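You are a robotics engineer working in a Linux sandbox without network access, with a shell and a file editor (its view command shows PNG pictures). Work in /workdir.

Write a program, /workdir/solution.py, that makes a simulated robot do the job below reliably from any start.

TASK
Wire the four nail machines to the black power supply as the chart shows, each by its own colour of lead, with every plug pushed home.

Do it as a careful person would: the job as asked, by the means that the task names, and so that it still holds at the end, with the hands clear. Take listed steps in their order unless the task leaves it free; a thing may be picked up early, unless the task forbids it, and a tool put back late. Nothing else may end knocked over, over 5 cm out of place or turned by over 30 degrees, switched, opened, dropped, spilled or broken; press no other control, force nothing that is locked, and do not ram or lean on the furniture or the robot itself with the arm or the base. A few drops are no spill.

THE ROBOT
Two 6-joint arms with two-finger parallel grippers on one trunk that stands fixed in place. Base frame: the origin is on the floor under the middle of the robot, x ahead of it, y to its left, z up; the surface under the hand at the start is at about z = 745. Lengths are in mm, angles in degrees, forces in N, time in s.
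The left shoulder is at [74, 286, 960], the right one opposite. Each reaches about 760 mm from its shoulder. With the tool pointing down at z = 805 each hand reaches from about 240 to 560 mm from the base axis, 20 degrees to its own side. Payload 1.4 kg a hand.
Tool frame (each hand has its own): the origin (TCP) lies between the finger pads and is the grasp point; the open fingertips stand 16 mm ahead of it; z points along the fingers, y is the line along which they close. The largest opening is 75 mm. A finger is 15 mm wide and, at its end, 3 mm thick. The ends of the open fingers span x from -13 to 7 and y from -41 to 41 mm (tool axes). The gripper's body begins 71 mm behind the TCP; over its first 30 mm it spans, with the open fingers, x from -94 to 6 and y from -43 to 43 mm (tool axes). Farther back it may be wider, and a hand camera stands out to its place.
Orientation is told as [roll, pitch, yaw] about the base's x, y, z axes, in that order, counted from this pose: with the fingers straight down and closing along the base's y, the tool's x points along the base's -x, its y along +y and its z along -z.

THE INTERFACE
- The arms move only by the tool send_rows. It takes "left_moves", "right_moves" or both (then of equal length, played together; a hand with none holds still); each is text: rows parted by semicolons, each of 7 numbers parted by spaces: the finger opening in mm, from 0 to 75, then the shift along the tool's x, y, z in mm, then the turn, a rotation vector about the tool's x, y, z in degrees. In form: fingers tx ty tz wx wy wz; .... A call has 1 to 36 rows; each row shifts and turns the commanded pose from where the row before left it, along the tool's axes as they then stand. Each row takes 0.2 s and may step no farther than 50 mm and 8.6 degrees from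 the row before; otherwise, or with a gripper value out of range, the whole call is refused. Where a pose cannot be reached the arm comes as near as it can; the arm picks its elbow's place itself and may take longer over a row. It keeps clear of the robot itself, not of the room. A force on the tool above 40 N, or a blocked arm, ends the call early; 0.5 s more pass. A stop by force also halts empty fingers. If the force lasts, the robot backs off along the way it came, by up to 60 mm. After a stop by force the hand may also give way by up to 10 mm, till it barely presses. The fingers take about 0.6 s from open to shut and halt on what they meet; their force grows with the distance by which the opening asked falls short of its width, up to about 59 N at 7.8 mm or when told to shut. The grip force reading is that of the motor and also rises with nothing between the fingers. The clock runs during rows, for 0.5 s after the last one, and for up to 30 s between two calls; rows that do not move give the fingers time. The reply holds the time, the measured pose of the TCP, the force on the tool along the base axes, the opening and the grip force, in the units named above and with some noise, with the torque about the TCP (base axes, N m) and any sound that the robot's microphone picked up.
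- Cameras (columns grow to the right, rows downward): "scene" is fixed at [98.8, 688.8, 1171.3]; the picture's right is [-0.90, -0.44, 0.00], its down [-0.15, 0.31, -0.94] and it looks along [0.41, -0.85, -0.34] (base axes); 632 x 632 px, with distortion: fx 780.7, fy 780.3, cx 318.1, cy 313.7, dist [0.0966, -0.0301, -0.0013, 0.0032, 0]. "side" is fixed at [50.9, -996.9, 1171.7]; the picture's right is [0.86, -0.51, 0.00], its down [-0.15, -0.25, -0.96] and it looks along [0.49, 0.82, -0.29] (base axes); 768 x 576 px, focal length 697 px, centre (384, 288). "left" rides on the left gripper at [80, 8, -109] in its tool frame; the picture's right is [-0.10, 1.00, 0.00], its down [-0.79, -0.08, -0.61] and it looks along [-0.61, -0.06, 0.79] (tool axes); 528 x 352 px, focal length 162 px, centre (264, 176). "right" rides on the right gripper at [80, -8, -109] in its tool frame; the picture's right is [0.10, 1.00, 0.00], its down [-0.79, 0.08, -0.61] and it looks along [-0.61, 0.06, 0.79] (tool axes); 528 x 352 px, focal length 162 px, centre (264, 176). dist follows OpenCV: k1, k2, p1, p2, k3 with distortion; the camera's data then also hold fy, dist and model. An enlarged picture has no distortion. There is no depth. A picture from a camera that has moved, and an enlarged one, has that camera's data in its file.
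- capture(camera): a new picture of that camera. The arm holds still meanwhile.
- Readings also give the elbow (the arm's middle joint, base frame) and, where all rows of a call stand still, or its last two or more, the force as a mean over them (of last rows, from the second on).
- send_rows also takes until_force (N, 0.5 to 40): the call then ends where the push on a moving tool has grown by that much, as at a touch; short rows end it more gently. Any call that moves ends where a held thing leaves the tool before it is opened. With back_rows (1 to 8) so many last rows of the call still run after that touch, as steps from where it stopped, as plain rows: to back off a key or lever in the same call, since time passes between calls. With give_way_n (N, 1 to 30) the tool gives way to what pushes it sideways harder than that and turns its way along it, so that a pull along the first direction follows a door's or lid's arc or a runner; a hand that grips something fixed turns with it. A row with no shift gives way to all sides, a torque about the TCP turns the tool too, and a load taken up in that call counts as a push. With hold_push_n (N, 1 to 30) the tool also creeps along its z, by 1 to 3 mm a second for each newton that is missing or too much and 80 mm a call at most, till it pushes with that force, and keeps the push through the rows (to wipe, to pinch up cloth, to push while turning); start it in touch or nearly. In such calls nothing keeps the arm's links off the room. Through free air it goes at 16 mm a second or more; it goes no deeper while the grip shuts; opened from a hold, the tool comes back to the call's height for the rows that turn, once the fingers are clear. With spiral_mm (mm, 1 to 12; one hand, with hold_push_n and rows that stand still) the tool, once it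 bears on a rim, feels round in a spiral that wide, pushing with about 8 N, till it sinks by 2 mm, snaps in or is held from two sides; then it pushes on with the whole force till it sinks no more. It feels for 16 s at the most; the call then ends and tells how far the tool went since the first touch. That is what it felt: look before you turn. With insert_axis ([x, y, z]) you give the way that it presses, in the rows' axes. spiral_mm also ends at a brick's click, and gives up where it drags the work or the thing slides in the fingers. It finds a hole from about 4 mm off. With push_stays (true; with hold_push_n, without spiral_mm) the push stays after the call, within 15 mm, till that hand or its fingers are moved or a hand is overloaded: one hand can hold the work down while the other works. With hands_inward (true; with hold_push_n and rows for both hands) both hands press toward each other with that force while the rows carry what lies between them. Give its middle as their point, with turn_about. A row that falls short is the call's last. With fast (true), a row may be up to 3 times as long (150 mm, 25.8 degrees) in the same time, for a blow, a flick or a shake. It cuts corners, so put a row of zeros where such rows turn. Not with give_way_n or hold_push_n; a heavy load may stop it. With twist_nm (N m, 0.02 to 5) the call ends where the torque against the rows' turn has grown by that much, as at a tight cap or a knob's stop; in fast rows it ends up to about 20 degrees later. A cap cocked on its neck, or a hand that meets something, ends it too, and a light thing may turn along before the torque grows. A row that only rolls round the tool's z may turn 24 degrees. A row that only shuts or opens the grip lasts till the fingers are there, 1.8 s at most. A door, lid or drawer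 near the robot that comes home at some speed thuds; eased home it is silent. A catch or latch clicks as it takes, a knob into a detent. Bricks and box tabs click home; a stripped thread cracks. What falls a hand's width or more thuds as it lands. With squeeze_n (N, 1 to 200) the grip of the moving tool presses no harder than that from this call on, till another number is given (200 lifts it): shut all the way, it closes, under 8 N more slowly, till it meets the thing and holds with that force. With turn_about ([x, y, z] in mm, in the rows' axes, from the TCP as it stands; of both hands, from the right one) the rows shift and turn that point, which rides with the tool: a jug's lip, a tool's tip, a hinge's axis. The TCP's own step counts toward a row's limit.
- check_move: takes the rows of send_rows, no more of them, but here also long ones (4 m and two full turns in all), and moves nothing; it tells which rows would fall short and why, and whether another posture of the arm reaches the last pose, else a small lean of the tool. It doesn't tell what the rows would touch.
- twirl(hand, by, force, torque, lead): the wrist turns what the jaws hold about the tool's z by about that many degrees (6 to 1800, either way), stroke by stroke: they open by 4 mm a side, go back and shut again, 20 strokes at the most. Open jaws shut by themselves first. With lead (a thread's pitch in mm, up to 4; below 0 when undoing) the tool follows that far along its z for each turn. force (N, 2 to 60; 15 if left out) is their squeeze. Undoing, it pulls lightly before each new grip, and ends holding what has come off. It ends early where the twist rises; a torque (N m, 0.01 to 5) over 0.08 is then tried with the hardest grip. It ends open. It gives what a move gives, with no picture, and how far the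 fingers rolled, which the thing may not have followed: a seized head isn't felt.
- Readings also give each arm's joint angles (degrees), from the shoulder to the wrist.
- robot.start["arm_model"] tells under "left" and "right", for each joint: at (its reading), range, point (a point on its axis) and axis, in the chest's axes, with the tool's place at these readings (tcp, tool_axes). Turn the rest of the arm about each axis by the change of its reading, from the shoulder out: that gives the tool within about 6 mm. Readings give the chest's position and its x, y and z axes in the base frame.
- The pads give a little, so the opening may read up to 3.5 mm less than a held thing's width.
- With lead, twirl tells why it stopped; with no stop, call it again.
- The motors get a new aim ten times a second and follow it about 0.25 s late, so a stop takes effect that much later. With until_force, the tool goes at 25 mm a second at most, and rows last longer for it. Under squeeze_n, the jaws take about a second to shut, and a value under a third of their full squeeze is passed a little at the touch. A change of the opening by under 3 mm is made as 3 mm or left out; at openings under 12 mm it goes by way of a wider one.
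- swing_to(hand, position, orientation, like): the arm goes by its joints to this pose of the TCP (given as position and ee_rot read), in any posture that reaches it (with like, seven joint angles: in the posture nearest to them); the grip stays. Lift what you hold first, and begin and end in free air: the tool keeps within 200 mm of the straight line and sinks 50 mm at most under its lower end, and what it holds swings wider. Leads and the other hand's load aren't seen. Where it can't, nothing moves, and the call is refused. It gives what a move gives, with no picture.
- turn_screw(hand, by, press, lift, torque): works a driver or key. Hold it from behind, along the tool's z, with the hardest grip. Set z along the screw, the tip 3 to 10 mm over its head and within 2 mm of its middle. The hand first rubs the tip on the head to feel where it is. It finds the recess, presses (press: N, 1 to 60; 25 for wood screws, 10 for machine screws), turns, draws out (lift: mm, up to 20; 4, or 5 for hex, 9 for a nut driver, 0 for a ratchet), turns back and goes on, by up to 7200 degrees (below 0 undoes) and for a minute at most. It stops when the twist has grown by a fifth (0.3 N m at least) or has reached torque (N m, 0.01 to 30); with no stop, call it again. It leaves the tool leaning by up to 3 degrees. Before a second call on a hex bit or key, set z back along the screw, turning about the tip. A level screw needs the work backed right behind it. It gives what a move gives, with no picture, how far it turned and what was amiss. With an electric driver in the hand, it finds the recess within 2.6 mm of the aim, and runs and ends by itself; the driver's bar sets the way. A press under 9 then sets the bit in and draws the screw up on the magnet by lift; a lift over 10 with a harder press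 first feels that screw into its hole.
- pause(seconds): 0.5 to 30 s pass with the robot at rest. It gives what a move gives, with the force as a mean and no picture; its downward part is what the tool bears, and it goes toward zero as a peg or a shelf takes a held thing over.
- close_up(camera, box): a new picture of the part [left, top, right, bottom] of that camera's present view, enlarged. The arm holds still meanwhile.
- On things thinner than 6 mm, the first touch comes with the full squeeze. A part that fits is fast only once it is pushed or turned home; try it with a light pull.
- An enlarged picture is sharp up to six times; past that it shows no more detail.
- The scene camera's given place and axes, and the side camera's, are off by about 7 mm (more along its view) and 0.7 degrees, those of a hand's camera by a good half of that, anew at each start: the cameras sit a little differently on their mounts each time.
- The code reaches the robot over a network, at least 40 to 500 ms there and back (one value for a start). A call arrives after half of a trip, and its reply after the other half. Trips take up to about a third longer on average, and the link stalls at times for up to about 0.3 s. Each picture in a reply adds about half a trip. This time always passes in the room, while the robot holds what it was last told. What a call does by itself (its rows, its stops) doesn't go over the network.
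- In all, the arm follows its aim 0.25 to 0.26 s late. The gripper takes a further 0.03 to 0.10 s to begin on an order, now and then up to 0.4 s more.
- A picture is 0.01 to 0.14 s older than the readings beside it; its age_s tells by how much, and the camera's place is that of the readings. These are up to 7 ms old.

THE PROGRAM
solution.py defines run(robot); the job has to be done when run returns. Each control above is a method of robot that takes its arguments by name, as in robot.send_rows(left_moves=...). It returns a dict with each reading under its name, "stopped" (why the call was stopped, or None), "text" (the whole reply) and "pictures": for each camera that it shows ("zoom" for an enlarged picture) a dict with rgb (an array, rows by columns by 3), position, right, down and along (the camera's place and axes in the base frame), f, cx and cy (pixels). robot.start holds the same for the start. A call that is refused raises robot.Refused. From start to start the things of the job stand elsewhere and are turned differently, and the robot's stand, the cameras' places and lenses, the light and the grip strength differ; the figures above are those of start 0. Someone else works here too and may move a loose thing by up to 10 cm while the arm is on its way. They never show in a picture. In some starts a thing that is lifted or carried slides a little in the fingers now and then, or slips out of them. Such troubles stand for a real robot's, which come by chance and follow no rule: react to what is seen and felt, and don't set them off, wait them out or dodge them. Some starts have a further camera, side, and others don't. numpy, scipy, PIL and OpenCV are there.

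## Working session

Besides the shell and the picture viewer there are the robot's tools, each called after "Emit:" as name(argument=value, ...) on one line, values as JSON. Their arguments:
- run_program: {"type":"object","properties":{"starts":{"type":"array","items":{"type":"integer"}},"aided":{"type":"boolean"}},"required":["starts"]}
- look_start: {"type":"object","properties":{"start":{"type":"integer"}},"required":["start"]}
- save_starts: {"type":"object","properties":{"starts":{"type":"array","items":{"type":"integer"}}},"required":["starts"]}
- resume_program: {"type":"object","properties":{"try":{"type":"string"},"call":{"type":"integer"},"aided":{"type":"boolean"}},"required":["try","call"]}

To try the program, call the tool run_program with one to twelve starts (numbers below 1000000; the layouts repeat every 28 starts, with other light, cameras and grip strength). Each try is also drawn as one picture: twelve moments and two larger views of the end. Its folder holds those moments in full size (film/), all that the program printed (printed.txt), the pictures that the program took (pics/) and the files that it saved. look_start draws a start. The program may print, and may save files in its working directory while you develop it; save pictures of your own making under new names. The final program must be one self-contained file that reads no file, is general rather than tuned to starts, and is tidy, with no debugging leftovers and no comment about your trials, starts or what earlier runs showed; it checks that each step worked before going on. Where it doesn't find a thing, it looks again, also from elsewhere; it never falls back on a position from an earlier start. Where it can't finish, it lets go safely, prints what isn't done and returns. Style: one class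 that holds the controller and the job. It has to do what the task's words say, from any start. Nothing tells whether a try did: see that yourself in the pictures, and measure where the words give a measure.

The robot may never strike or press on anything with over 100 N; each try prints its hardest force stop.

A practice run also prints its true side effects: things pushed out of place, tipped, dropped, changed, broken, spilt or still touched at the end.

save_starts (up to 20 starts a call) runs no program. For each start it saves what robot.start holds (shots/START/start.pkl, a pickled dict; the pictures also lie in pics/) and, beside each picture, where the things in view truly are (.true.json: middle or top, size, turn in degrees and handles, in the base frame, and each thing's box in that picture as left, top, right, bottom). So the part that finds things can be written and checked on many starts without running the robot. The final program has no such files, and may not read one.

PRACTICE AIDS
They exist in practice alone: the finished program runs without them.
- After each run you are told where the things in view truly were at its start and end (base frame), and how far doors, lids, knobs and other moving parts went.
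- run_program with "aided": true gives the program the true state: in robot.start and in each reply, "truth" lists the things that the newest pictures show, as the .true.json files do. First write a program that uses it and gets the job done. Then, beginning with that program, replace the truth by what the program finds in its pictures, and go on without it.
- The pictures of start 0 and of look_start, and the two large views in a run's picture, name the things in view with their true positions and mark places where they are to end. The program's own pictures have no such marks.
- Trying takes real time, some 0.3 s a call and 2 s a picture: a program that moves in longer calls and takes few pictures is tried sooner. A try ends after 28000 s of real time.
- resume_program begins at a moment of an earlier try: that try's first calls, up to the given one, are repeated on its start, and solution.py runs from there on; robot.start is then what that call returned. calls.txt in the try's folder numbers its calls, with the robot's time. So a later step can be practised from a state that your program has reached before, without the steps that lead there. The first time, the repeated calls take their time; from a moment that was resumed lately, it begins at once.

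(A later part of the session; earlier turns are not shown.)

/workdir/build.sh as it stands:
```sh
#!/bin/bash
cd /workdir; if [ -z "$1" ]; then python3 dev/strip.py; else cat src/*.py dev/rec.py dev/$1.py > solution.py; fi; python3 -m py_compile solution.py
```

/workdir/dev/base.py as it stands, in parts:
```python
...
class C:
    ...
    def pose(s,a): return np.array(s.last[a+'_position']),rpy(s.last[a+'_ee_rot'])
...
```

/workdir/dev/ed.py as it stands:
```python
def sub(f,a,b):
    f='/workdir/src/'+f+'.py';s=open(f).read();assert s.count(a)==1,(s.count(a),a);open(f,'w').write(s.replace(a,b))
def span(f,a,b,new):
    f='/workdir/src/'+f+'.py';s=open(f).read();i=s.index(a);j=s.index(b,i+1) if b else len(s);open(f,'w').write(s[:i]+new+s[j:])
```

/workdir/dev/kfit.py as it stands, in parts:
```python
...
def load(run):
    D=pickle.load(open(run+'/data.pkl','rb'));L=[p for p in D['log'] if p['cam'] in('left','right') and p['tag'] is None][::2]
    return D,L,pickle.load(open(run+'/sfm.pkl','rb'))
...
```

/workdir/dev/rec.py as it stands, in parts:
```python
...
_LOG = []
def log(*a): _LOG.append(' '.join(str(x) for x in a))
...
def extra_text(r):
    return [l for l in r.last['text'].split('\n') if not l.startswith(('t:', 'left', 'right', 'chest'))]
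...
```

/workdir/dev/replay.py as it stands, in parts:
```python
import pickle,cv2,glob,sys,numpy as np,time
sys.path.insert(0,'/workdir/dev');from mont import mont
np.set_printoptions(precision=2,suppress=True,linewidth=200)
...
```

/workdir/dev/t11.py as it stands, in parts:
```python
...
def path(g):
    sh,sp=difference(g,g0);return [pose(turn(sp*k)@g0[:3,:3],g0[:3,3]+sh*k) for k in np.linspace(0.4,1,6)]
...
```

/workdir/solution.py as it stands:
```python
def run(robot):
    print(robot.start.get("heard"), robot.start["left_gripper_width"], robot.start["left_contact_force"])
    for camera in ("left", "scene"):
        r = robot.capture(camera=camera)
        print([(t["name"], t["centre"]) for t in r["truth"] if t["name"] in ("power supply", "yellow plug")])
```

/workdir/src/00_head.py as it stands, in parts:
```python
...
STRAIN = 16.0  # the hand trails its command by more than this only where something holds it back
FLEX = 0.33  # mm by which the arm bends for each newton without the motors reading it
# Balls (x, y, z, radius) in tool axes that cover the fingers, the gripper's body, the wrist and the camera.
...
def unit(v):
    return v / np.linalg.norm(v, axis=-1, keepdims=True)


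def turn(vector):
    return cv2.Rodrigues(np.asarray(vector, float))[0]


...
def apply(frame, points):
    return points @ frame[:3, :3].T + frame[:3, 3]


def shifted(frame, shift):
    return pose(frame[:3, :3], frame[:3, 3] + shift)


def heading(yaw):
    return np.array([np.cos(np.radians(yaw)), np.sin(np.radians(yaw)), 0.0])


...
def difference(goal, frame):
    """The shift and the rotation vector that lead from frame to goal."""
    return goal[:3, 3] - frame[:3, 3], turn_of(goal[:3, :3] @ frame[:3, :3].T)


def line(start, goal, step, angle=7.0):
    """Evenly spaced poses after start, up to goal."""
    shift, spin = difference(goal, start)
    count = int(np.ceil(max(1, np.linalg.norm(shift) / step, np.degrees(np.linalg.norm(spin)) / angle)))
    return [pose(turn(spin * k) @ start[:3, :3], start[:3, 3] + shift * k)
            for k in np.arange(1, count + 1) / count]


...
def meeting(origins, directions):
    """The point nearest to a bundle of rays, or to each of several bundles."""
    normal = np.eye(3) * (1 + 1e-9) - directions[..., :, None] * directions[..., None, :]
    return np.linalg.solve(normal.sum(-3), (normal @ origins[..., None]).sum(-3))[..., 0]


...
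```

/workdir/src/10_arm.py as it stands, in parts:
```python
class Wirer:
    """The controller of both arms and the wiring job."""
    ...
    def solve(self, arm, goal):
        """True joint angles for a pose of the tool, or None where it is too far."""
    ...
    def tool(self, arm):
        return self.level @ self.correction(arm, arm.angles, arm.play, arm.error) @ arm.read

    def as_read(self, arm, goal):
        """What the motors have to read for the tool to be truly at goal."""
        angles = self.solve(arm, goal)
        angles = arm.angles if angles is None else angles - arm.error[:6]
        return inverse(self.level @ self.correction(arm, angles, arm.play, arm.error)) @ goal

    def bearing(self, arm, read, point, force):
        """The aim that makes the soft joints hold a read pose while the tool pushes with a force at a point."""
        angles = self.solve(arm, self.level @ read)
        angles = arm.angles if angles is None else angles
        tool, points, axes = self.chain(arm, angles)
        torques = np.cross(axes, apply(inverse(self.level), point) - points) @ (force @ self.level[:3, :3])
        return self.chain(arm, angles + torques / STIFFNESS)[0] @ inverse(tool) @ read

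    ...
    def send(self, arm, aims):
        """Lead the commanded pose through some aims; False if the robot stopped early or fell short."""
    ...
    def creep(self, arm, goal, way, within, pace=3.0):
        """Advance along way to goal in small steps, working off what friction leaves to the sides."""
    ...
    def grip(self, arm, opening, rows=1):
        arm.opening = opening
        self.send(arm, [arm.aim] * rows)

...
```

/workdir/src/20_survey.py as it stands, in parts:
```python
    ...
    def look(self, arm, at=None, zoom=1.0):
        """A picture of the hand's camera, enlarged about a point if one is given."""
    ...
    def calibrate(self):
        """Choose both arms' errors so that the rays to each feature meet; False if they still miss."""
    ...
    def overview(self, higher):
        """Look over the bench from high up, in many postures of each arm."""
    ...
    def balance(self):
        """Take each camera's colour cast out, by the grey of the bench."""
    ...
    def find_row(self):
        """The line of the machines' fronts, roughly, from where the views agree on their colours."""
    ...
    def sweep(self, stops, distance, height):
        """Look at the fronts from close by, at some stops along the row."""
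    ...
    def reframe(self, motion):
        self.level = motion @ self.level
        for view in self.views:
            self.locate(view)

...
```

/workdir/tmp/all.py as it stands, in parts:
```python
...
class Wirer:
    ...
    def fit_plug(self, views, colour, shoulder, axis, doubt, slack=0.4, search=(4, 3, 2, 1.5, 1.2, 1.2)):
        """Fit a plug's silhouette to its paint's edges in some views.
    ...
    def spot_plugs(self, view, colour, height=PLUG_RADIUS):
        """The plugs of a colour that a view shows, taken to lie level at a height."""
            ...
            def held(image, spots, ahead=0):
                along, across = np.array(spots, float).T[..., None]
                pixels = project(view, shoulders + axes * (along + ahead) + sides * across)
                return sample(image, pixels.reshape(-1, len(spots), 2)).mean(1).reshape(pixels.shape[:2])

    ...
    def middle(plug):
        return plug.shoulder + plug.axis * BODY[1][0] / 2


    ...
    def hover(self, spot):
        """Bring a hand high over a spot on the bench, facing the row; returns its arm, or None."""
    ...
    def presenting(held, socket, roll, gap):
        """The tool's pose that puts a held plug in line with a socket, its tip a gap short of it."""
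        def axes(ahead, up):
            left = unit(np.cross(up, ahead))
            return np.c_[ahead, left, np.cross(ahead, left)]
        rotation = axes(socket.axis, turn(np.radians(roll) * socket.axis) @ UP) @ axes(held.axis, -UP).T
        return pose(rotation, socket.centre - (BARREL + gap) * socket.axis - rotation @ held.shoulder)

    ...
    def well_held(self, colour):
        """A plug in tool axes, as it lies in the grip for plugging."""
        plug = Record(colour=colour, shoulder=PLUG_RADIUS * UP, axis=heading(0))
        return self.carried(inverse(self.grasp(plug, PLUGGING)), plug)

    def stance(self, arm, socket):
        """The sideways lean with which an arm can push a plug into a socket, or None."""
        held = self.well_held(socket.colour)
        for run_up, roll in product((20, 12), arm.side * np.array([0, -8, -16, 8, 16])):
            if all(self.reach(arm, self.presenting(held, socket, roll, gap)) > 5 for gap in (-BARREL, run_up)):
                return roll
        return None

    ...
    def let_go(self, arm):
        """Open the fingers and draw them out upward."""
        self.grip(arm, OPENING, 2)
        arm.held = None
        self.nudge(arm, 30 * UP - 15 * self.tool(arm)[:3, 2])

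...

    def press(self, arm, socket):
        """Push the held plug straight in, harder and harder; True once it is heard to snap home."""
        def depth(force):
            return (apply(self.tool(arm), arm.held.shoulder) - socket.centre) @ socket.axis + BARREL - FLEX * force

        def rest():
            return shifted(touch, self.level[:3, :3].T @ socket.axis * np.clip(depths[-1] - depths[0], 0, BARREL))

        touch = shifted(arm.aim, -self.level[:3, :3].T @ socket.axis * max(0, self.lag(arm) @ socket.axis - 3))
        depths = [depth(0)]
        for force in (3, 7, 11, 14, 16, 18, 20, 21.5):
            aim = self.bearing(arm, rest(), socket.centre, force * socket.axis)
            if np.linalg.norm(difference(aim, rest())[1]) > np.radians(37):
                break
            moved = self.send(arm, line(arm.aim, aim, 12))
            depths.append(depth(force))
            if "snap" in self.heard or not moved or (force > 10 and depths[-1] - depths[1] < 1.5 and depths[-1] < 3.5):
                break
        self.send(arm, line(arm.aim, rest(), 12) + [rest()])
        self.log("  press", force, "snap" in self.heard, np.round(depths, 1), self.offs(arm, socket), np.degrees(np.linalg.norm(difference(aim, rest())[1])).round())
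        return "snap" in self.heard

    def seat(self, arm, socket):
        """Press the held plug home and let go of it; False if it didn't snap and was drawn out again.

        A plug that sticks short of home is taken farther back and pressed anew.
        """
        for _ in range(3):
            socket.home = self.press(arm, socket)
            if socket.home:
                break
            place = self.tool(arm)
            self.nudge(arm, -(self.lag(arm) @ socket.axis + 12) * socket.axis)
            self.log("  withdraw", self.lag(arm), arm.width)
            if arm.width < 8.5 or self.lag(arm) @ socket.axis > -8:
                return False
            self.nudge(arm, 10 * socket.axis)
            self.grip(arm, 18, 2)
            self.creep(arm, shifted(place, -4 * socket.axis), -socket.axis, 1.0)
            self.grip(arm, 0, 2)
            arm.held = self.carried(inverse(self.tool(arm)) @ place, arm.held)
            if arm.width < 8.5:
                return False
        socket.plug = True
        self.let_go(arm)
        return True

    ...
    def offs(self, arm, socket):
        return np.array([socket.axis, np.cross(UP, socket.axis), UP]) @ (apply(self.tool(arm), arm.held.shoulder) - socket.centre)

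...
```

```bash
cd /workdir && cat > dev/y.py <<'E'
def main(r):
    a, b = r.capture(camera='left'), r.capture(camera='right')
    r.start = {**r.start, 'pictures': {**a['pictures'], **b['pictures']}}
    w = Wirer(r)
    def tell(tag, s, arm):
        f, st, tx = r.last[arm.name + '_contact_force'], r.last['stopped'], extra_text(r)
        c = r.capture(camera=arm.name)
        log(tag, f, st, [t[:90] for t in tx[:2]], [(t['name'][:5], t['centre'], t.get('yaw'), t.get('tilt')) for t in c.get('truth', []) if t['name'] == s.name or (t['name'] == s.colour + ' plug' and np.linalg.norm(np.array(t['centre'][:2]) - s.p) < 40)])
    w.overview(0); w.calibrate(); w.balance(); w.row = w.find_row()
    w.sweep(np.linspace(-1, 1, 11) * (w.row.half + 40), 60, 140); log(w.calibrate())
    w.reframe(pose(np.eye(3), 8 * UP))
    axis = heading(3.5); w.row.ahead = axis; w.row.right = np.cross(axis, UP)
    w.inlets = [Record(name=n, p=p, colour=c, centre=turn(np.radians(1.7) * UP) @ np.r_[p, 34.] + 20 * axis, axis=axis, size=MACHINE_SIZE, plug=True, home=True, regrips=0)
                for n, c, p in (('nail drill', 'red', [422, 322]), ('dust fan', 'green', [428, 173]), ('wax warmer', 'yellow', [444, -215]), ('brush cleaner', 'blue', [446, -366]))]
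    for s in w.inlets[:3]:
        views = []; rays = []
        for aside, back in ((0, 10), (60, 10), (-70, 10), (0, -40)):
            arm = w.hover(s.centre - back * axis + aside * w.row.right)
            if arm is None: continue
            v = w.look(arm, s.centre - 14 * axis, 4); views.append(v)
            ps = w.spot_plugs(v, s.colour, 34)
            if ps:
                p = min(ps, key=lambda p: np.linalg.norm(p.shoulder - s.centre)); rays.append((p.eye, unit(w.middle(p) - p.eye)))
        mid = meeting(*map(np.array, zip(*rays)))
        plug = w.fit_plug(views, s.colour, mid + 14 * axis, axis, (4, 4, 4, 5, 5)); log('fit', s.name, plug.shoulder - s.centre, plug.axis, plug.scores)
        s.centre = plug.shoulder
        arm = views[0].arm; roll = w.stance(arm, s)
        goal, arm.opening = w.presenting(w.well_held(s.colour), s, roll, -BARREL + 1), OPENING
        w.go(arm, shifted(goal, 25 * UP)); w.creep(arm, goal, -UP, 1.5, pace=6); w.grip(arm, 0, 2); log('width', arm.width)
        arm.held, w.heard = w.well_held(s.colour), ''
        rest, t0 = arm.aim, w.tool(arm)
        for force in (0, 11, 16, 18, 20, 21.5, 23, 25, 0):
            aim = w.bearing(arm, rest, s.centre, force * axis)
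            ok = w.send(arm, line(arm.aim, aim, 12)); d = difference(w.tool(arm), t0)
            tell(f'F {force} ang {np.degrees(np.linalg.norm(difference(aim, rest)[1])):.0f} lag {w.lag(arm) @ axis:.0f} {d[0].round(1)} {np.degrees(d[1]).round(1)}', s, arm)
            if not ok: break
        w.let_go(arm); tell('after', s, arm)
E
./build.sh y
```

```text
(no output)
```

Emit:
resume_program(try="030_start924384", call=975, aided=true)

```text
start 924384: the program ran to its end; ended at 1858 s after 186 calls; force stops 0; side effects: none; picture: runs/036_start924384/film.png
truly, at the start (base frame, mm): red lead middle [407.0, -270.0, 747.0]; red plug middle [403.0, -108.0, 751.0], turned -172.0 degrees; red plug middle [447.0, -102.0, 751.0], turned 10.0 degrees; green lead middle [248.0, 133.0, 747.0]; green plug middle [269.0, -36.0, 751.0], turned 178.0 degrees; green plug middle [312.0, -24.0, 751.0], turned -165.0 degrees; yellow lead middle [388.0, 231.0, 747.0]; yellow plug middle [363.0, 75.0, 751.0], turned -18.0 degrees; yellow plug middle [405.0, 59.0, 751.0], turned 155.0 degrees; blue lead middle [263.0, -317.0, 747.0]; blue plug middle [273.0, -147.0, 751.0], turned 165.0 degrees; blue plug middle [317.0, -155.0, 751.0], turned -5.0 degrees; wax warmer middle [503.0, -215.0, 796.0], turned -88.0 degrees; dust fan middle [489.0, 175.0, 779.0], turned -88.0 degrees; brush cleaner middle [508.0, -365.0, 797.0], turned -88.0 degrees; power supply middle [621.0, -15.0, 779.0], turned -88.0 degrees
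truly, at the end (base frame, mm): red lead middle [363.0, 75.0, 764.0]; red plug middle [499.0, -83.0, 779.0], turned 78.0 degrees; red plug middle [416.0, 321.0, 779.0], turned -85.0 degrees; green lead middle [304.0, 41.0, 755.0]; green plug middle [497.0, -41.0, 778.0], turned -100.0 degrees; green plug middle [420.0, 177.0, 778.0], turned -150.0 degrees; yellow lead middle [355.0, -66.0, 765.0]; yellow plug middle [438.0, -215.0, 779.0], turned 93.0 degrees; yellow plug middle [494.0, 1.0, 779.0], turned 127.0 degrees; blue lead middle [341.0, -148.0, 758.0]; blue plug middle [494.0, 43.0, 779.0], turned -86.0 degrees; blue plug middle [446.0, -366.0, 779.0], turned -50.0 degrees; wax warmer middle [498.0, -214.0, 796.0], turned -88.0 degrees; brush cleaner middle [506.0, -365.0, 797.0], turned -88.0 degrees; power supply middle [621.0, -15.0, 779.0], turned -88.0 degrees; wiring chart middle [696.0, -348.0, 878.0], turned -88.0 degrees
```

```bash
cd /workdir && cp tmp/final_030.py solution.py && sed 's/\.0\b//g' runs/036_start924384/log.txt | cut -c1-260
```

```text
True
fit nail drill [-3.53  2.9   3.45] [ 0.99  0.09 -0.07] [0.99 0.95 0.96 0.96]
width 11.3
F 0 ang 0 lag -0 [0. 0. 0.] [0. 0. 0.] [0.2, -0.5, 0.2] None [] [('red p', [422, 323, 780], -95, 88), ('nail ', [482, 325, 791], -88, 0)]
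F 11 ang 22 lag 79 [ 6.7 -1.3  3.3] [-0.2 -1.6 -1.2] [-16.6, -1.3, -0.7] None [] [('red p', [425, 323, 782], -93, 88), ('nail ', [485, 325, 793], -88, 2)]
F 16 ang 32 lag 107 [ 8.4 -0.6  3.9] [-0.1 -2.1 -1.3] [-18.7, -2.1, -7.3] None [] [('red p', [425, 323, 781], -93, 88), ('nail ', [485, 325, 792], -88, 1)]
F 18 ang 36 lag 117 [ 8.8 -0.5  4. ] [-0.1 -2.2 -1.2] [-16, -2.4, -1.1] None [] [('red p', [425, 323, 781], -93, 88), ('nail ', [485, 325, 792], -88, 1)]
F 20 ang 40 lag 126 [ 9.6 -1.2  3.6] [-0.1 -2.3 -1.2] [-20.3, 0, 2.2] None [] [('red p', [425, 323, 781], -93, 89), ('nail ', [485, 325, 792], -88, 1)]
  STOP 109 stopped in row 2 (left hand): the arm was blocked; the commanded pose is now the measured one
110   SHORT 
F 21.5 ang 43 lag 0 [-5.4 -2.4 -0.8] [-0.6  1.4 -1.1] [-1.6, 0, 3.4] None ['stops so far: 1'] [('red p', [416, 322, 779], -86, 91), ('nail ', [476, 324, 791], -88, 0)]
after [0, -0.9, -1.7] None ['stops so far: 1'] [('red p', [416, 322, 779], -85, 91), ('nail ', [476, 324, 791], -88, 0)]
fit dust fan [-2.11  3.83  2.3 ] [ 1.    0.08 -0.01] [0.97 1.   0.97 1.  ]
width 10.7
F 0 ang 0 lag -1 [0. 0. 0.] [0. 0. 0.] [-1, 0, 1.3] None ['stops so far: 1'] [('green', [428, 173, 779], -160, 91), ('dust ', [488, 175, 779], -88, 0)]
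F 11 ang 20 lag 72 [5.2 0.8 1.2] [-0.3 -1.2  0.1] [-10.8, -0.7, 1.9] None ['stops so far: 1'] [('green', [431, 174, 778], -170, 92), ('dust ', [490, 176, 779], -88, 0)]
F 16 ang 29 lag 100 [6.8 0.9 2.5] [ 0.  -1.6 -0.1] [-17.7, 0.2, -2.8] None ['stops so far: 1'] [('green', [431, 174, 778], -164, 92), ('dust ', [490, 176, 779], -88, 0)]
F 18 ang 33 lag 110 [7.3 1.3 3. ] [ 0.  -1.7 -0.2] [-24.3, 1.5, -2.7] None ['stops so far: 1'] [('green', [431, 174, 779], -161, 92), ('dust ', [490, 176, 779], -88, 0)]
F 20 ang 37 lag 119 [8.1 1.3 3.4] [-0.1 -1.8 -0.2] [-20.5, 0, -2.8] None ['stops so far: 1'] [('green', [431, 174, 779], -160, 91), ('dust ', [490, 176, 779], -88, 0)]
F 21.5 ang 39 lag 125 [8.6 1.3 3.5] [ 0.  -1.9 -0.2] [-22.9, 1.2, -1.9] None ['stops so far: 1'] [('green', [431, 174, 779], -159, 91), ('dust ', [490, 176, 779], -88, 0)]
F 23 ang 42 lag 130 [9.2 1.2 3.9] [ 0.  -2.  -0.2] [-23, 0.5, -3.3] None ['stops so far: 1'] [('green', [431, 174, 779], -159, 91), ('dust ', [490, 176, 779], -88, 0)]
  STOP 146 stopped in row 2 (left hand): the arm was blocked; the commanded pose is now the measured one
147   SHORT 
F 25 ang 46 lag 0 [-7.3  3.7 -0. ] [ 0.4  2.  -0.9] [-3.1, -0.4, 3.5] None ['stops so far: 2'] [('green', [420, 177, 778], -151, 93), ('dust ', [479, 177, 779], -90, 0)]
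after [0.7, -0.7, -2] None ['stops so far: 2'] [('green', [420, 177, 778], -150, 93), ('dust ', [479, 177, 779], -90, 0)]
fit wax warmer [-0.62  0.1   2.84] [ 1.    0.04 -0.02] [0.92 0.92 0.92 0.96]
width 10.7
F 0 ang 0 lag 1 [0. 0. 0.] [0. 0. 0.] [-1.5, -0.1, 1.2] None ['stops so far: 2'] [('yello', [444, -216, 779], 94, 91), ('wax w', [504, -214, 796], -88, 0)]
F 11 ang 22 lag 84 [3.8 0.5 0.8] [ 0.5 -0.9 -0.8] [-13.2, -1.2, 0] None ['stops so far: 2'] [('yello', [444, -215, 779], 93, 91), ('wax w', [504, -214, 796], -88, 0)]
F 16 ang 31 lag 114 [5.4 0.8 0.9] [ 0.5 -1.2 -0.9] [-16.2, -1.8, 3.4] None ['stops so far: 2'] [('yello', [444, -215, 779], 93, 91), ('wax w', [504, -214, 796], -88, 0)]
F 18 ang 35 lag 125 [6.  0.7 1.5] [ 0.6 -1.4 -1.1] [-19.1, -1.2, 0.5] None ['stops so far: 2'] [('yello', [444, -215, 779], 93, 91), ('wax w', [504, -214, 796], -88, 0)]
F 20 ang 39 lag 134 [6.6 1.7 2.1] [ 0.7 -1.6 -1. ] [-20.4, -1, 0.4] None ['stops so far: 2'] [('yello', [444, -215, 779], 93, 91), ('wax w', [504, -214, 796], -88, 0)]
  STOP 181 stopped in row 2 (right hand): the arm was blocked; the commanded pose is now the measured one
182   SHORT 
F 21.5 ang 42 lag 0 [-5.7 -0.1  0.5] [ 0.2  1.4 -0.6] [-2.2, -0.1, 3.3] None ['stops so far: 3'] [('yello', [438, -215, 779], 92, 90), ('wax w', [498, -214, 796], -88, 0)]
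after [-1, -0.9, -4] None ['stops so far: 3'] [('yello', [438, -215, 779], 93, 91), ('wax w', [498, -214, 796], -88, 0)]
```

```bash
cd /workdir && cat > tmp/e.py <<'E'
import sys; sys.path.insert(0,'/workdir/dev')
from ed import *
span('50_act','    def press(self, arm, socket):','    def seat(self, arm, socket):','''    def press(self, arm, socket):
        """Push the held plug straight in, harder and harder; True if it is heard to snap.

        The snap can come a little short of the end, so a still harder push follows it.
        """
        def depth(force):
            return (apply(self.tool(arm), arm.held.shoulder) - socket.centre) @ socket.axis + BARREL - FLEX * force

        def aim(force):
            rest = shifted(touch, self.level[:3, :3].T @ socket.axis * np.clip(depths[-1] - depths[0], 0, BARREL))
            return self.bearing(arm, rest, socket.centre, force * socket.axis)

        touch = shifted(arm.aim, -self.level[:3, :3].T @ socket.axis * max(0, self.lag(arm) @ socket.axis - 3))
        depths = [depth(0)]
        hardest = WIND_UP / np.degrees(np.linalg.norm(difference(aim(1), aim(0))[1]))
        for force in np.minimum((3, 7, 11, 14, 17, 20, 22), hardest):
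            snapped = "snap" in self.heard
            moved = self.send(arm, line(arm.aim, aim(force), 12) + [aim(force)] * 2 * snapped)
            depths.append(depth(force))
            on_rim = force > 10 and depths[-1] < min(3.5, depths[1] + 1.5) and "snap" not in self.heard
            if snapped or on_rim or not moved:
                break
        self.send(arm, line(arm.aim, aim(0), 12) + [aim(0)])
        self.log("  press", force.round(1), "snap" in self.heard, np.round(depths, 1), self.offs(arm, socket), np.degrees(np.linalg.norm(difference(aim(force), aim(0))[1])).round())
        return "snap" in self.heard

''')
sub('00_head','''FLEX = 0.33 ''','''WIND_UP = 38.0  # degrees by which the command may lead the pushing hand before the arm counts as blocked
FLEX = 0.33 ''')
E
python3 tmp/e.py && ./build.sh && ./build.sh x && export OMP_NUM_THREADS=1 OPENBLAS_NUM_THREADS=1 && cat > tmp/t.py <<'E'
import sys,glob,re; sys.path.insert(0,'/workdir')
from solution import *
import solution as S, pickle
for run in ('029_start85','029_start86','029_start83'):
    f=sorted(glob.glob(f'runs/{run}/ck_*.pkl'))[0]
    w=Wirer.__new__(Wirer); w.__dict__,_=pickle.load(open(f,'rb')); w.robot=Record(calls=[])
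    out=[]
    for s in w.inlets+w.outlets[::3]:
        for arm in w.arms:
            roll=w.stance(arm,s)
            if roll is None: continue
            arm.held=w.well_held(s.colour); g=w.presenting(arm.held,s,roll,-2); arm.aim=arm.read=w.as_read(arm,g); arm.angles=w.solve(arm,g)-arm.error[:6]
            w.heard=''; n=[0]
            def send(a,aims):
                n[0]+=1; a.aim=aims[-1]; a.read=shifted(a.read,2.5*s.axis)
                if n[0]==6: w.heard='snap'
                return True
            w.send=send; S._LOG.clear(); w.press(arm,s); t=S._LOG[-1].split(); out.append((s.name[:1]+s.name[-1],arm.name[0],t[2],t[-1]))
    print(out)
E
timeout 200 python3 tmp/t.py
```

```text
1681 lines
[('nl', 'l', '20.4', '38.0'), ('wr', 'l', '22.0', '33.0'), ('br', 'l', '22.0', '33.0'), ('dn', 'l', '19.5', '38.0'), ('o1', 'l', '20.1', '38.0'), ('o4', 'l', '22.0', '38.0')]
[('nl', 'l', '19.0', '38.0'), ('wr', 'r', '19.4', '38.0'), ('br', 'r', '19.4', '38.0'), ('dn', 'l', '20.2', '38.0'), ('dn', 'r', '22.0', '35.0'), ('o1', 'l', '21.7', '38.0'), ('o1', 'r', '22.0', '38.0'), ('o4', 'l', '22.0', '37.0'), ('o4', 'r', '20.8', '38.0')]
[('nl', 'l', '20.2', '38.0'), ('wr', 'r', '19.6', '38.0'), ('br', 'r', '21.3', '38.0'), ('dn', 'l', '22.0', '37.0'), ('dn', 'r', '21.4', '39.0'), ('o1', 'l', '22.0', '37.0'), ('o1', 'r', '19.9', '38.0'), ('o4', 'r', '19.4', '38.0')]
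```

```bash
cd /workdir && ./build.sh && cp solution.py tmp/final_037.py && cp -r src tmp/src_037 && grep -c "self.log\|dbg" solution.py
```

```text
1681 lines
0
```

Emit:
run_program(starts=[30801,64403,98005,131613,226814,260421,350022,439623,557224,674825,792426,966027])

```text
start 30801: the program ran to its end; ended at 1010 s after 822 calls; force stops 0; side effects: none; picture: runs/037_start30801/film.png
truly, at the start (base frame, mm): red lead middle [465.0, 220.0, 749.0]; red plug middle [383.0, 375.0, 751.0], turned -159.0 degrees; red plug middle [428.0, 380.0, 751.0], turned 128.0 degrees; green lead middle [122.0, 564.0, 747.0]; green plug middle [209.0, 417.0, 751.0], turned 178.0 degrees; green plug middle [244.0, 445.0, 751.0], turned -142.0 degrees; yellow lead middle [209.0, 603.0, 747.0]; yellow plug middle [302.0, 461.0, 751.0], turned 45.0 degrees; yellow plug middle [336.0, 491.0, 751.0], turned -146.0 degrees; blue lead middle [490.0, 137.0, 747.0]; blue plug middle [390.0, 277.0, 751.0], turned -159.0 degrees; blue plug middle [432.0, 289.0, 751.0], turned 10.0 degrees; dust fan middle [322.0, 619.0, 779.0], turned -43.0 degrees; power supply middle [550.0, 578.0, 779.0], turned -43.0 degrees; nail drill middle [212.0, 722.0, 791.0], turned -43.0 degrees; wax warmer middle [607.0, 353.0, 796.0], turned -43.0 degrees
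truly, at the end (base frame, mm): red lead middle [330.0, 458.0, 766.0]; red plug middle [173.0, 678.0, 779.0], turned 137.0 degrees; red plug middle [512.0, 445.0, 779.0], turned 119.0 degrees; green lead middle [312.0, 397.0, 760.0]; green plug middle [481.0, 474.0, 779.0], turned -54.0 degrees; green plug middle [279.0, 575.0, 778.0], turned 147.0 degrees; yellow lead middle [387.0, 330.0, 757.0]; yellow plug middle [450.0, 502.0, 779.0], turned -106.0 degrees; yellow plug middle [567.0, 311.0, 779.0], turned -52.0 degrees; blue lead middle [461.0, 324.0, 763.0]; blue plug middle [419.0, 531.0, 779.0], turned -42.0 degrees; blue plug middle [675.0, 210.0, 779.0], turned -44.0 degrees; dust fan middle [320.0, 619.0, 779.0], turned -43.0 degrees; nail drill middle [213.0, 722.0, 791.0], turned -43.0 degrees; power supply middle [550.0, 579.0, 779.0], turned -43.0 degrees; wax warmer middle [608.0, 355.0, 796.0], turned -43.0 degrees

start 64403: the program ran to its end; ended at 1494 s after 928 calls; force stops 0; side effects: none; picture: runs/037_start64403/film.png
truly, at the start (base frame, mm): red lead middle [412.0, -304.0, 747.0]; red plug middle [384.0, -151.0, 751.0], turned -155.0 degrees; red plug middle [424.0, -132.0, 751.0], turned 28.0 degrees; green lead middle [364.0, 139.0, 747.0]; green plug middle [266.0, -1.0, 751.0], turned 126.0 degrees; green plug middle [306.0, -21.0, 751.0], turned 150.0 degrees; yellow lead middle [376.0, 191.0, 749.0]; yellow plug middle [348.0, 33.0, 751.0], turned -3.0 degrees; yellow plug middle [388.0, 20.0, 751.0], turned 155.0 degrees; blue lead middle [233.0, -360.0, 739.0]; blue plug middle [262.0, -193.0, 751.0], turned -19.0 degrees; blue plug middle [304.0, -207.0, 751.0], turned -19.0 degrees; wax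 warmer middle [503.0, -215.0, 796.0], turned -88.0 degrees; dust fan middle [489.0, 175.0, 779.0], turned -88.0 degrees; brush cleaner middle [508.0, -365.0, 797.0], turned -88.0 degrees; nail drill middle [484.0, 325.0, 791.0], turned -88.0 degrees
truly, at the end (base frame, mm): red lead middle [378.0, 83.0, 772.0]; red plug middle [500.0, -83.0, 779.0], turned 86.0 degrees; red plug middle [419.0, 323.0, 780.0], turned -89.0 degrees; green lead middle [382.0, 111.0, 758.0]; green plug middle [498.0, -41.0, 779.0], turned -103.0 degrees; green plug middle [428.0, 173.0, 779.0], turned -48.0 degrees; yellow lead middle [369.0, -48.0, 766.0]; yellow plug middle [441.0, -217.0, 779.0], turned 83.0 degrees; yellow plug middle [497.0, 0.0, 779.0], turned -85.0 degrees; blue lead middle [344.0, -158.0, 757.0]; blue plug middle [495.0, 43.0, 779.0], turned -82.0 degrees; blue plug middle [446.0, -367.0, 779.0], turned -88.0 degrees; gel polish bottle middle [327.0, -636.0, 780.0], turned -88.0 degrees; nail drill middle [479.0, 325.0, 791.0], turned -88.0 degrees; brush cleaner middle [506.0, -365.0, 797.0], turned -88.0 degrees; gel polish bottle middle [392.0, -634.0, 780.0], turned -88.0 degrees

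start 98005: the program ran to its end; ended at 1040 s after 725 calls; force stops 0; side effects: none; picture: runs/037_start98005/film.png
truly, at the start (base frame, mm): red lead middle [386.0, -214.0, 748.0]; red plug middle [414.0, -45.0, 751.0], turned 173.0 degrees; red plug middle [454.0, -61.0, 751.0], turned 169.0 degrees; green lead middle [322.0, 368.0, 748.0]; green plug middle [294.0, 201.0, 751.0], turned -121.0 degrees; green plug middle [339.0, 199.0, 751.0], turned 174.0 degrees; yellow lead middle [287.0, 178.0, 747.0]; yellow plug middle [321.0, 12.0, 751.0], turned 23.0 degrees; yellow plug middle [363.0, 27.0, 751.0], turned -169.0 degrees; blue lead middle [356.0, -260.0, 749.0]; blue plug middle [313.0, -84.0, 751.0], turned 25.0 degrees; blue plug middle [361.0, -104.0, 751.0], turned 5.0 degrees; dust fan middle [524.0, 210.0, 779.0], turned -88.0 degrees; wax warmer middle [538.0, -180.0, 796.0], turned -88.0 degrees; nail drill middle [519.0, 360.0, 791.0], turned -88.0 degrees; brush cleaner middle [543.0, -329.0, 797.0], turned -88.0 degrees
truly, at the end (base frame, mm): red lead middle [369.0, 133.0, 760.0]; red plug middle [461.0, 358.0, 779.0], turned -87.0 degrees; red plug middle [535.0, -48.0, 779.0], turned 34.0 degrees; green lead middle [342.0, 79.0, 756.0]; green plug middle [534.0, -6.0, 779.0], turned 97.0 degrees; green plug middle [464.0, 208.0, 779.0], turned -121.0 degrees; yellow lead middle [348.0, -55.0, 757.0]; yellow plug middle [480.0, -181.0, 779.0], turned 99.0 degrees; yellow plug middle [532.0, 36.0, 779.0], turned -91.0 degrees; blue lead middle [377.0, -121.0, 756.0]; blue plug middle [531.0, 78.0, 779.0], turned -86.0 degrees; blue plug middle [484.0, -331.0, 779.0], turned -82.0 degrees; gel polish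 bottle middle [363.0, -601.0, 780.0], turned -88.0 degrees; gel polish bottle middle [428.0, -599.0, 780.0], turned -88.0 degrees; nail drill middle [520.0, 360.0, 791.0], turned -88.0 degrees; gel polish bottle middle [365.0, -666.0, 780.0], turned -88.0 degrees

start 131613: the program ran to its end; ended at 1195 s after 888 calls; force stops 0; side effects: none; picture: runs/037_start131613/film.png
truly, at the start (base frame, mm): red lead middle [361.0, -247.0, 747.0]; red plug middle [378.0, -77.0, 751.0], turned 168.0 degrees; red plug middle [421.0, -90.0, 751.0], turned -6.0 degrees; green lead middle [329.0, 281.0, 747.0]; green plug middle [301.0, 113.0, 751.0], turned 139.0 degrees; green plug middle [345.0, 112.0, 751.0], turned 177.0 degrees; yellow lead middle [418.0, 181.0, 747.0]; yellow plug middle [409.0, 19.0, 751.0], turned -6.0 degrees; yellow plug middle [454.0, 12.0, 751.0], turned 168.0 degrees; blue lead middle [325.0, -396.0, 748.0]; blue plug middle [306.0, -236.0, 751.0], turned 169.0 degrees; blue plug middle [355.0, -221.0, 751.0], turned 172.0 degrees; wax warmer middle [538.0, -250.0, 796.0], turned -88.0 degrees; brush cleaner middle [543.0, -400.0, 797.0], turned -88.0 degrees; dust fan middle [524.0, 140.0, 779.0], turned -88.0 degrees; nail drill middle [519.0, 289.0, 791.0], turned -88.0 degrees
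truly, at the end (base frame, mm): red lead middle [374.0, 51.0, 760.0]; red plug middle [458.0, 287.0, 779.0], turned -88.0 degrees; red plug middle [535.0, -118.0, 779.0], turned -46.0 degrees; green lead middle [358.0, 4.0, 757.0]; green plug middle [462.0, 137.0, 779.0], turned -145.0 degrees; green plug middle [534.0, -76.0, 779.0], turned 109.0 degrees; yellow lead middle [375.0, -105.0, 758.0]; yellow plug middle [532.0, -35.0, 779.0], turned 121.0 degrees; yellow plug middle [476.0, -252.0, 779.0], turned -90.0 degrees; blue lead middle [379.0, -196.0, 756.0]; blue plug middle [531.0, 7.0, 779.0], turned -85.0 degrees; blue plug middle [483.0, -402.0, 779.0], turned -44.0 degrees; brush cleaner middle [543.0, -400.0, 797.0], turned -88.0 degrees; gel polish bottle middle [363.0, -672.0, 780.0], turned -88.0 degrees; wax warmer middle [536.0, -250.0, 796.0], turned -88.0 degrees; gel polish bottle middle [428.0, -669.0, 780.0], turned -88.0 degrees

start 226814: the program ran to its end; ended at 1296 s after 906 calls; force stops 0; side effects: none; picture: runs/037_start226814/film.png
truly, at the start (base frame, mm): red lead middle [463.0, -320.0, 747.0]; red plug middle [414.0, -177.0, 751.0], turned -143.0 degrees; red plug middle [448.0, -149.0, 751.0], turned 43.0 degrees; green lead middle [239.0, 74.0, 723.0]; green plug middle [312.0, -74.0, 751.0], turned -138.0 degrees; green plug middle [347.0, -45.0, 751.0], turned -141.0 degrees; yellow lead middle [395.0, 192.0, 747.0]; yellow plug middle [361.0, 25.0, 751.0], turned 1.0 degrees; yellow plug middle [405.0, 22.0, 751.0], turned 166.0 degrees; blue lead middle [274.0, -402.0, 742.0]; blue plug middle [304.0, -235.0, 751.0], turned -19.0 degrees; blue plug middle [346.0, -250.0, 751.0],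 turned -19.0 degrees; wax warmer middle [538.0, -250.0, 796.0], turned -88.0 degrees; dust fan middle [524.0, 140.0, 779.0], turned -88.0 degrees; nail drill middle [519.0, 290.0, 791.0], turned -88.0 degrees; brush cleaner middle [543.0, -400.0, 797.0], turned -88.0 degrees
truly, at the end (base frame, mm): red lead middle [424.0, 83.0, 777.0]; red plug middle [458.0, 288.0, 780.0], turned -85.0 degrees; red plug middle [535.0, -117.0, 779.0], turned -87.0 degrees; green lead middle [343.0, 12.0, 760.0]; green plug middle [533.0, -75.0, 779.0], turned -89.0 degrees; green plug middle [465.0, 138.0, 779.0], turned -88.0 degrees; yellow lead middle [348.0, -124.0, 758.0]; yellow plug middle [478.0, -252.0, 779.0], turned -88.0 degrees; yellow plug middle [532.0, -34.0, 779.0], turned -159.0 degrees; blue lead middle [380.0, -193.0, 757.0]; blue plug middle [531.0, 8.0, 779.0], turned -87.0 degrees; blue plug middle [484.0, -402.0, 779.0], turned -88.0 degrees; brush cleaner middle [543.0, -400.0, 797.0], turned -88.0 degrees; gel polish bottle middle [363.0, -671.0, 780.0], turned -88.0 degrees; nail drill middle [518.0, 290.0, 791.0], turned -88.0 degrees; gel polish bottle middle [428.0, -669.0, 780.0], turned -88.0 degrees

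start 260421: the program ran to its end; ended at 931 s after 777 calls; force stops 0; side effects: none; picture: runs/037_start260421/film.png
truly, at the start (base frame, mm): red lead middle [358.0, -250.0, 747.0]; red plug middle [371.0, -80.0, 751.0], turned 165.0 degrees; red plug middle [415.0, -89.0, 751.0], turned -15.0 degrees; green lead middle [315.0, 246.0, 748.0]; green plug middle [332.0, 77.0, 751.0], turned 16.0 degrees; green plug middle [370.0, 87.0, 751.0], turned -161.0 degrees; yellow lead middle [390.0, 155.0, 748.0]; yellow plug middle [439.0, -7.0, 751.0], turned -157.0 degrees; yellow plug middle [480.0, 10.0, 751.0], turned 130.0 degrees; blue lead middle [476.0, -338.0, 747.0]; blue plug middle [413.0, -181.0, 751.0], turned -173.0 degrees; blue plug middle [453.0, -170.0, 751.0], turned 26.0 degrees; wax warmer middle [573.0, -286.0, 796.0], turned -88.0 degrees; dust fan middle [560.0, 104.0, 779.0], turned -88.0 degrees; brush cleaner middle [579.0, -436.0, 797.0], turned -88.0 degrees; nail drill middle [555.0, 254.0, 791.0], turned -88.0 degrees
truly, at the end (base frame, mm): red lead middle [409.0, 15.0, 759.0]; red plug middle [495.0, 252.0, 779.0], turned -84.0 degrees; red plug middle [570.0, -153.0, 779.0], turned 64.0 degrees; green lead middle [387.0, -40.0, 756.0]; green plug middle [569.0, -111.0, 779.0], turned -96.0 degrees; green plug middle [501.0, 102.0, 779.0], turned -93.0 degrees; yellow lead middle [418.0, -103.0, 759.0]; yellow plug middle [514.0, -287.0, 779.0], turned -100.0 degrees; yellow plug middle [567.0, -70.0, 779.0], turned 90.0 degrees; blue lead middle [459.0, -257.0, 760.0]; blue plug middle [566.0, -28.0, 779.0], turned -82.0 degrees; blue plug middle [520.0, -437.0, 779.0], turned 92.0 degrees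; brush cleaner middle [579.0, -436.0, 797.0], turned -88.0 degrees; gel polish bottle middle [398.0, -707.0, 780.0], turned -88.0 degrees; wax warmer middle [574.0, -285.0, 796.0], turned -88.0 degrees; gel polish bottle middle [463.0, -705.0, 780.0], turned -88.0 degrees

start 350022: the program ran to its end; ended at 1393 s after 816 calls; force stops 0; side effects: none; picture: runs/037_start350022/film.png
truly, at the start (base frame, mm): red lead middle [387.0, -230.0, 747.0]; red plug middle [334.0, -69.0, 751.0], turned -172.0 degrees; red plug middle [378.0, -60.0, 751.0], turned 15.0 degrees; green lead middle [251.0, 255.0, 748.0]; green plug middle [264.0, 83.0, 751.0], turned -168.0 degrees; green plug middle [306.0, 97.0, 751.0], turned -164.0 degrees; yellow lead middle [325.0, 238.0, 748.0]; yellow plug middle [363.0, 81.0, 751.0], turned 11.0 degrees; yellow plug middle [409.0, 84.0, 751.0], turned 28.0 degrees; blue lead middle [213.0, -302.0, 717.0]; blue plug middle [252.0, -144.0, 752.0], turned -29.0 degrees; blue plug middle [293.0, -166.0, 751.0], turned -29.0 degrees; wax warmer middle [503.0, -215.0, 796.0], turned -88.0 degrees; brush cleaner middle [508.0, -365.0, 797.0], turned -88.0 degrees; dust fan middle [489.0, 175.0, 779.0], turned -88.0 degrees; nail drill middle [484.0, 325.0, 791.0], turned -88.0 degrees
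truly, at the end (base frame, mm): red lead middle [337.0, 87.0, 758.0]; red plug middle [423.0, 322.0, 779.0], turned -82.0 degrees; red plug middle [500.0, -84.0, 779.0], turned -71.0 degrees; green lead middle [350.0, 26.0, 762.0]; green plug middle [498.0, -42.0, 779.0], turned -99.0 degrees; green plug middle [429.0, 172.0, 779.0], turned -86.0 degrees; yellow lead middle [378.0, -49.0, 766.0]; yellow plug middle [444.0, -216.0, 779.0], turned -89.0 degrees; yellow plug middle [496.0, -1.0, 779.0], turned -95.0 degrees; blue lead middle [342.0, -143.0, 756.0]; blue plug middle [494.0, 42.0, 779.0], turned -81.0 degrees; blue plug middle [446.0, -366.0, 779.0], turned -90.0 degrees; brush cleaner middle [506.0, -365.0, 797.0], turned -88.0 degrees; gel polish bottle middle [327.0, -636.0, 780.0], turned -88.0 degrees; nail drill middle [483.0, 324.0, 791.0], turned -88.0 degrees; gel polish bottle middle [392.0, -634.0, 780.0], turned -88.0 degrees

start 439623: the program ran to its end; ended at 976 s after 770 calls; force stops 0; side effects: none; picture: runs/037_start439623/film.png
truly, at the start (base frame, mm): red lead middle [364.0, -230.0, 748.0]; red plug middle [339.0, -59.0, 751.0], turned 170.0 degrees; red plug middle [383.0, -65.0, 751.0], turned -6.0 degrees; green lead middle [340.0, 186.0, 748.0]; green plug middle [270.0, 33.0, 751.0], turned -13.0 degrees; green plug middle [311.0, 16.0, 751.0], turned 163.0 degrees; yellow lead middle [276.0, 219.0, 748.0]; yellow plug middle [343.0, 66.0, 752.0], turned 17.0 degrees; yellow plug middle [383.0, 84.0, 752.0], turned -21.0 degrees; blue lead middle [338.0, -292.0, 747.0]; blue plug middle [278.0, -133.0, 751.0], turned -173.0 degrees; blue plug middle [322.0, -123.0, 751.0], turned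 18.0 degrees; dust fan middle [489.0, 175.0, 779.0], turned -88.0 degrees; nail drill middle [484.0, 325.0, 791.0], turned -88.0 degrees; wax warmer middle [503.0, -215.0, 796.0], turned -88.0 degrees; brush cleaner middle [508.0, -365.0, 797.0], turned -88.0 degrees
truly, at the end (base frame, mm): red lead middle [341.0, 79.0, 761.0]; red plug middle [421.0, 322.0, 779.0], turned 86.0 degrees; red plug middle [500.0, -84.0, 779.0], turned -59.0 degrees; green lead middle [336.0, 40.0, 759.0]; green plug middle [498.0, -42.0, 779.0], turned -102.0 degrees; green plug middle [424.0, 158.0, 779.0], turned -73.0 degrees; yellow lead middle [348.0, -31.0, 768.0]; yellow plug middle [440.0, -217.0, 780.0], turned -90.0 degrees; yellow plug middle [496.0, 0.0, 779.0], turned 94.0 degrees; blue lead middle [338.0, -147.0, 757.0]; blue plug middle [495.0, 42.0, 779.0], turned -86.0 degrees; blue plug middle [445.0, -366.0, 779.0], turned -34.0 degrees; nail drill middle [481.0, 325.0, 791.0], turned -88.0 degrees; gel polish bottle middle [327.0, -636.0, 780.0], turned -88.0 degrees; brush cleaner middle [504.0, -365.0, 797.0], turned -88.0 degrees; gel polish bottle middle [392.0, -634.0, 780.0], turned -88.0 degrees

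start 557224: the program ran to its end; ended at 1226 s after 893 calls; force stops 0; side effects: none; picture: runs/037_start557224/film.png
truly, at the start (base frame, mm): red lead middle [383.0, -220.0, 747.0]; red plug middle [332.0, -65.0, 751.0], turned -157.0 degrees; red plug middle [373.0, -48.0, 751.0], turned 25.0 degrees; green lead middle [247.0, 175.0, 747.0]; green plug middle [288.0, 10.0, 751.0], turned -159.0 degrees; green plug middle [330.0, 27.0, 751.0], turned -160.0 degrees; yellow lead middle [395.0, 253.0, 747.0]; yellow plug middle [373.0, 84.0, 751.0], turned 5.0 degrees; yellow plug middle [417.0, 84.0, 751.0], turned 172.0 degrees; blue lead middle [314.0, -304.0, 747.0]; blue plug middle [274.0, -139.0, 751.0], turned 180.0 degrees; blue plug middle [319.0, -134.0, 751.0], turned 16.0 degrees; dust fan middle [489.0, 175.0, 779.0], turned -88.0 degrees; wax warmer middle [503.0, -215.0, 796.0], turned -88.0 degrees; nail drill middle [484.0, 325.0, 791.0], turned -88.0 degrees; brush cleaner middle [508.0, -365.0, 797.0], turned -88.0 degrees
truly, at the end (base frame, mm): red lead middle [334.0, 96.0, 761.0]; red plug middle [422.0, 323.0, 780.0], turned 110.0 degrees; red plug middle [500.0, -83.0, 779.0], turned -49.0 degrees; green lead middle [308.0, 36.0, 757.0]; green plug middle [498.0, -41.0, 779.0], turned -90.0 degrees; green plug middle [429.0, 173.0, 779.0], turned -98.0 degrees; yellow lead middle [344.0, -66.0, 759.0]; yellow plug middle [497.0, 1.0, 779.0], turned 127.0 degrees; yellow plug middle [440.0, -218.0, 779.0], turned -91.0 degrees; blue lead middle [342.0, -158.0, 756.0]; blue plug middle [495.0, 43.0, 779.0], turned -86.0 degrees; blue plug middle [445.0, -366.0, 779.0], turned -40.0 degrees; gel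 polish bottle middle [327.0, -636.0, 780.0], turned -88.0 degrees; brush cleaner middle [505.0, -364.0, 797.0], turned -88.0 degrees; nail drill middle [481.0, 325.0, 791.0], turned -88.0 degrees; gel polish bottle middle [392.0, -634.0, 780.0], turned -88.0 degrees

start 674825: the program ran to its end; ended at 1029 s after 761 calls; force stops 0; side effects: none; picture: runs/037_start674825/film.png
truly, at the start (base frame, mm): red lead middle [435.0, -184.0, 747.0]; red plug middle [361.0, -36.0, 751.0], turned -152.0 degrees; red plug middle [401.0, -15.0, 751.0], turned 30.0 degrees; green lead middle [334.0, 330.0, 748.0]; green plug middle [327.0, 160.0, 751.0], turned 112.0 degrees; green plug middle [373.0, 164.0, 751.0], turned -162.0 degrees; yellow lead middle [376.0, 247.0, 747.0]; yellow plug middle [425.0, 84.0, 751.0], turned 31.0 degrees; yellow plug middle [466.0, 102.0, 751.0], turned -169.0 degrees; blue lead middle [269.0, -310.0, 688.0]; blue plug middle [324.0, -173.0, 751.0], turned -35.0 degrees; blue plug middle [357.0, -207.0, 751.0], turned -39.0 degrees; dust fan middle [560.0, 175.0, 779.0], turned -88.0 degrees; wax warmer middle [573.0, -215.0, 796.0], turned -88.0 degrees; nail drill middle [554.0, 325.0, 791.0], turned -88.0 degrees; brush cleaner middle [579.0, -365.0, 797.0], turned -88.0 degrees
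truly, at the end (base frame, mm): red lead middle [405.0, 104.0, 763.0]; red plug middle [493.0, 323.0, 779.0], turned -90.0 degrees; red plug middle [570.0, -83.0, 779.0], turned -76.0 degrees; green lead middle [377.0, 41.0, 757.0]; green plug middle [569.0, -41.0, 779.0], turned 108.0 degrees; green plug middle [498.0, 173.0, 779.0], turned 94.0 degrees; yellow lead middle [382.0, -100.0, 759.0]; yellow plug middle [515.0, -217.0, 779.0], turned -96.0 degrees; yellow plug middle [568.0, 0.0, 779.0], turned 107.0 degrees; blue lead middle [417.0, -156.0, 758.0]; blue plug middle [566.0, 42.0, 779.0], turned -87.0 degrees; blue plug middle [520.0, -366.0, 779.0], turned -89.0 degrees; gel polish bottle middle [398.0, -636.0, 780.0], turned -88.0 degrees; gel polish bottle middle [463.0, -634.0, 780.0], turned -88.0 degrees; brush cleaner middle [579.0, -365.0, 797.0], turned -88.0 degrees; nail drill middle [553.0, 325.0, 791.0], turned -88.0 degrees

start 792426: the program ran to its end; ended at 1150 s after 807 calls; force stops 0; side effects: none; picture: runs/037_start792426/film.png
truly, at the start (base frame, mm): red lead middle [323.0, -286.0, 747.0]; red plug middle [362.0, -116.0, 751.0], turned 153.0 degrees; red plug middle [400.0, -140.0, 751.0], turned -15.0 degrees; green lead middle [368.0, 161.0, 747.0]; green plug middle [345.0, 13.0, 751.0], turned -2.0 degrees; green plug middle [383.0, -9.0, 751.0], turned 149.0 degrees; yellow lead middle [422.0, 207.0, 747.0]; yellow plug middle [421.0, 37.0, 751.0], turned 12.0 degrees; yellow plug middle [465.0, 43.0, 751.0], turned 176.0 degrees; blue lead middle [267.0, -377.0, 738.0]; blue plug middle [298.0, -209.0, 751.0], turned -17.0 degrees; blue plug middle [342.0, -227.0, 751.0], turned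 -22.0 degrees; wax warmer middle [538.0, -250.0, 796.0], turned -88.0 degrees; brush cleaner middle [543.0, -400.0, 797.0], turned -88.0 degrees; dust fan middle [524.0, 140.0, 779.0], turned -88.0 degrees; nail drill middle [519.0, 289.0, 791.0], turned -88.0 degrees
truly, at the end (base frame, mm): red lead middle [376.0, 46.0, 760.0]; red plug middle [459.0, 287.0, 780.0], turned -88.0 degrees; red plug middle [535.0, -118.0, 779.0], turned -75.0 degrees; green lead middle [362.0, 14.0, 757.0]; green plug middle [466.0, 137.0, 779.0], turned -102.0 degrees; green plug middle [533.0, -76.0, 779.0], turned 94.0 degrees; yellow lead middle [389.0, -91.0, 762.0]; yellow plug middle [532.0, -34.0, 779.0], turned 172.0 degrees; yellow plug middle [477.0, -252.0, 779.0], turned -85.0 degrees; blue lead middle [379.0, -193.0, 757.0]; blue plug middle [530.0, 8.0, 779.0], turned -87.0 degrees; blue plug middle [483.0, -401.0, 779.0], turned -89.0 degrees; gel polish bottle middle [363.0, -672.0, 780.0], turned -88.0 degrees; brush cleaner middle [543.0, -400.0, 797.0], turned -88.0 degrees; nail drill middle [518.0, 289.0, 791.0], turned -88.0 degrees; gel polish bottle middle [428.0, -669.0, 780.0], turned -88.0 degrees

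start 966027: the program ran to its end; ended at 1200 s after 851 calls; force stops 0; side effects: none; picture: runs/037_start966027/film.png
truly, at the start (base frame, mm): red lead middle [434.0, -354.0, 748.0]; red plug middle [427.0, -183.0, 751.0], turned 147.0 degrees; red plug middle [465.0, -206.0, 751.0], turned -29.0 degrees; green lead middle [417.0, 30.0, 748.0]; green plug middle [327.0, -111.0, 751.0], turned -20.0 degrees; green plug middle [368.0, -136.0, 751.0], turned 141.0 degrees; yellow lead middle [375.0, 111.0, 748.0]; yellow plug middle [410.0, -29.0, 755.0], turned 171.0 degrees; yellow plug middle [464.0, -55.0, 751.0], turned 9.0 degrees; blue lead middle [400.0, -480.0, 747.0]; blue plug middle [340.0, -320.0, 751.0], turned -173.0 degrees; blue plug middle [384.0, -310.0, 751.0], turned 25.0 degrees; wax warmer middle [573.0, -356.0, 796.0], turned -88.0 degrees; dust fan middle [560.0, 33.0, 779.0], turned -88.0 degrees; brush cleaner middle [579.0, -506.0, 797.0], turned -88.0 degrees; nail drill middle [555.0, 183.0, 791.0], turned -88.0 degrees
truly, at the end (base frame, mm): red lead middle [414.0, -61.0, 760.0]; red plug middle [496.0, 181.0, 779.0], turned 77.0 degrees; red plug middle [570.0, -224.0, 779.0], turned -53.0 degrees; green lead middle [407.0, -126.0, 763.0]; green plug middle [569.0, -182.0, 779.0], turned -90.0 degrees; green plug middle [501.0, 31.0, 779.0], turned -69.0 degrees; yellow lead middle [410.0, -210.0, 759.0]; yellow plug middle [567.0, -140.0, 779.0], turned 154.0 degrees; yellow plug middle [513.0, -358.0, 779.0], turned 96.0 degrees; blue lead middle [444.0, -299.0, 760.0]; blue plug middle [520.0, -507.0, 779.0], turned 69.0 degrees; blue plug middle [566.0, -99.0, 779.0], turned -79.0 degrees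; wax warmer middle [573.0, -356.0, 796.0], turned -88.0 degrees; brush cleaner middle [579.0, -506.0, 797.0], turned -88.0 degrees; nail drill middle [555.0, 184.0, 791.0], turned -88.0 degrees; gel polish bottle middle [398.0, -778.0, 780.0], turned -88.0 degrees
```

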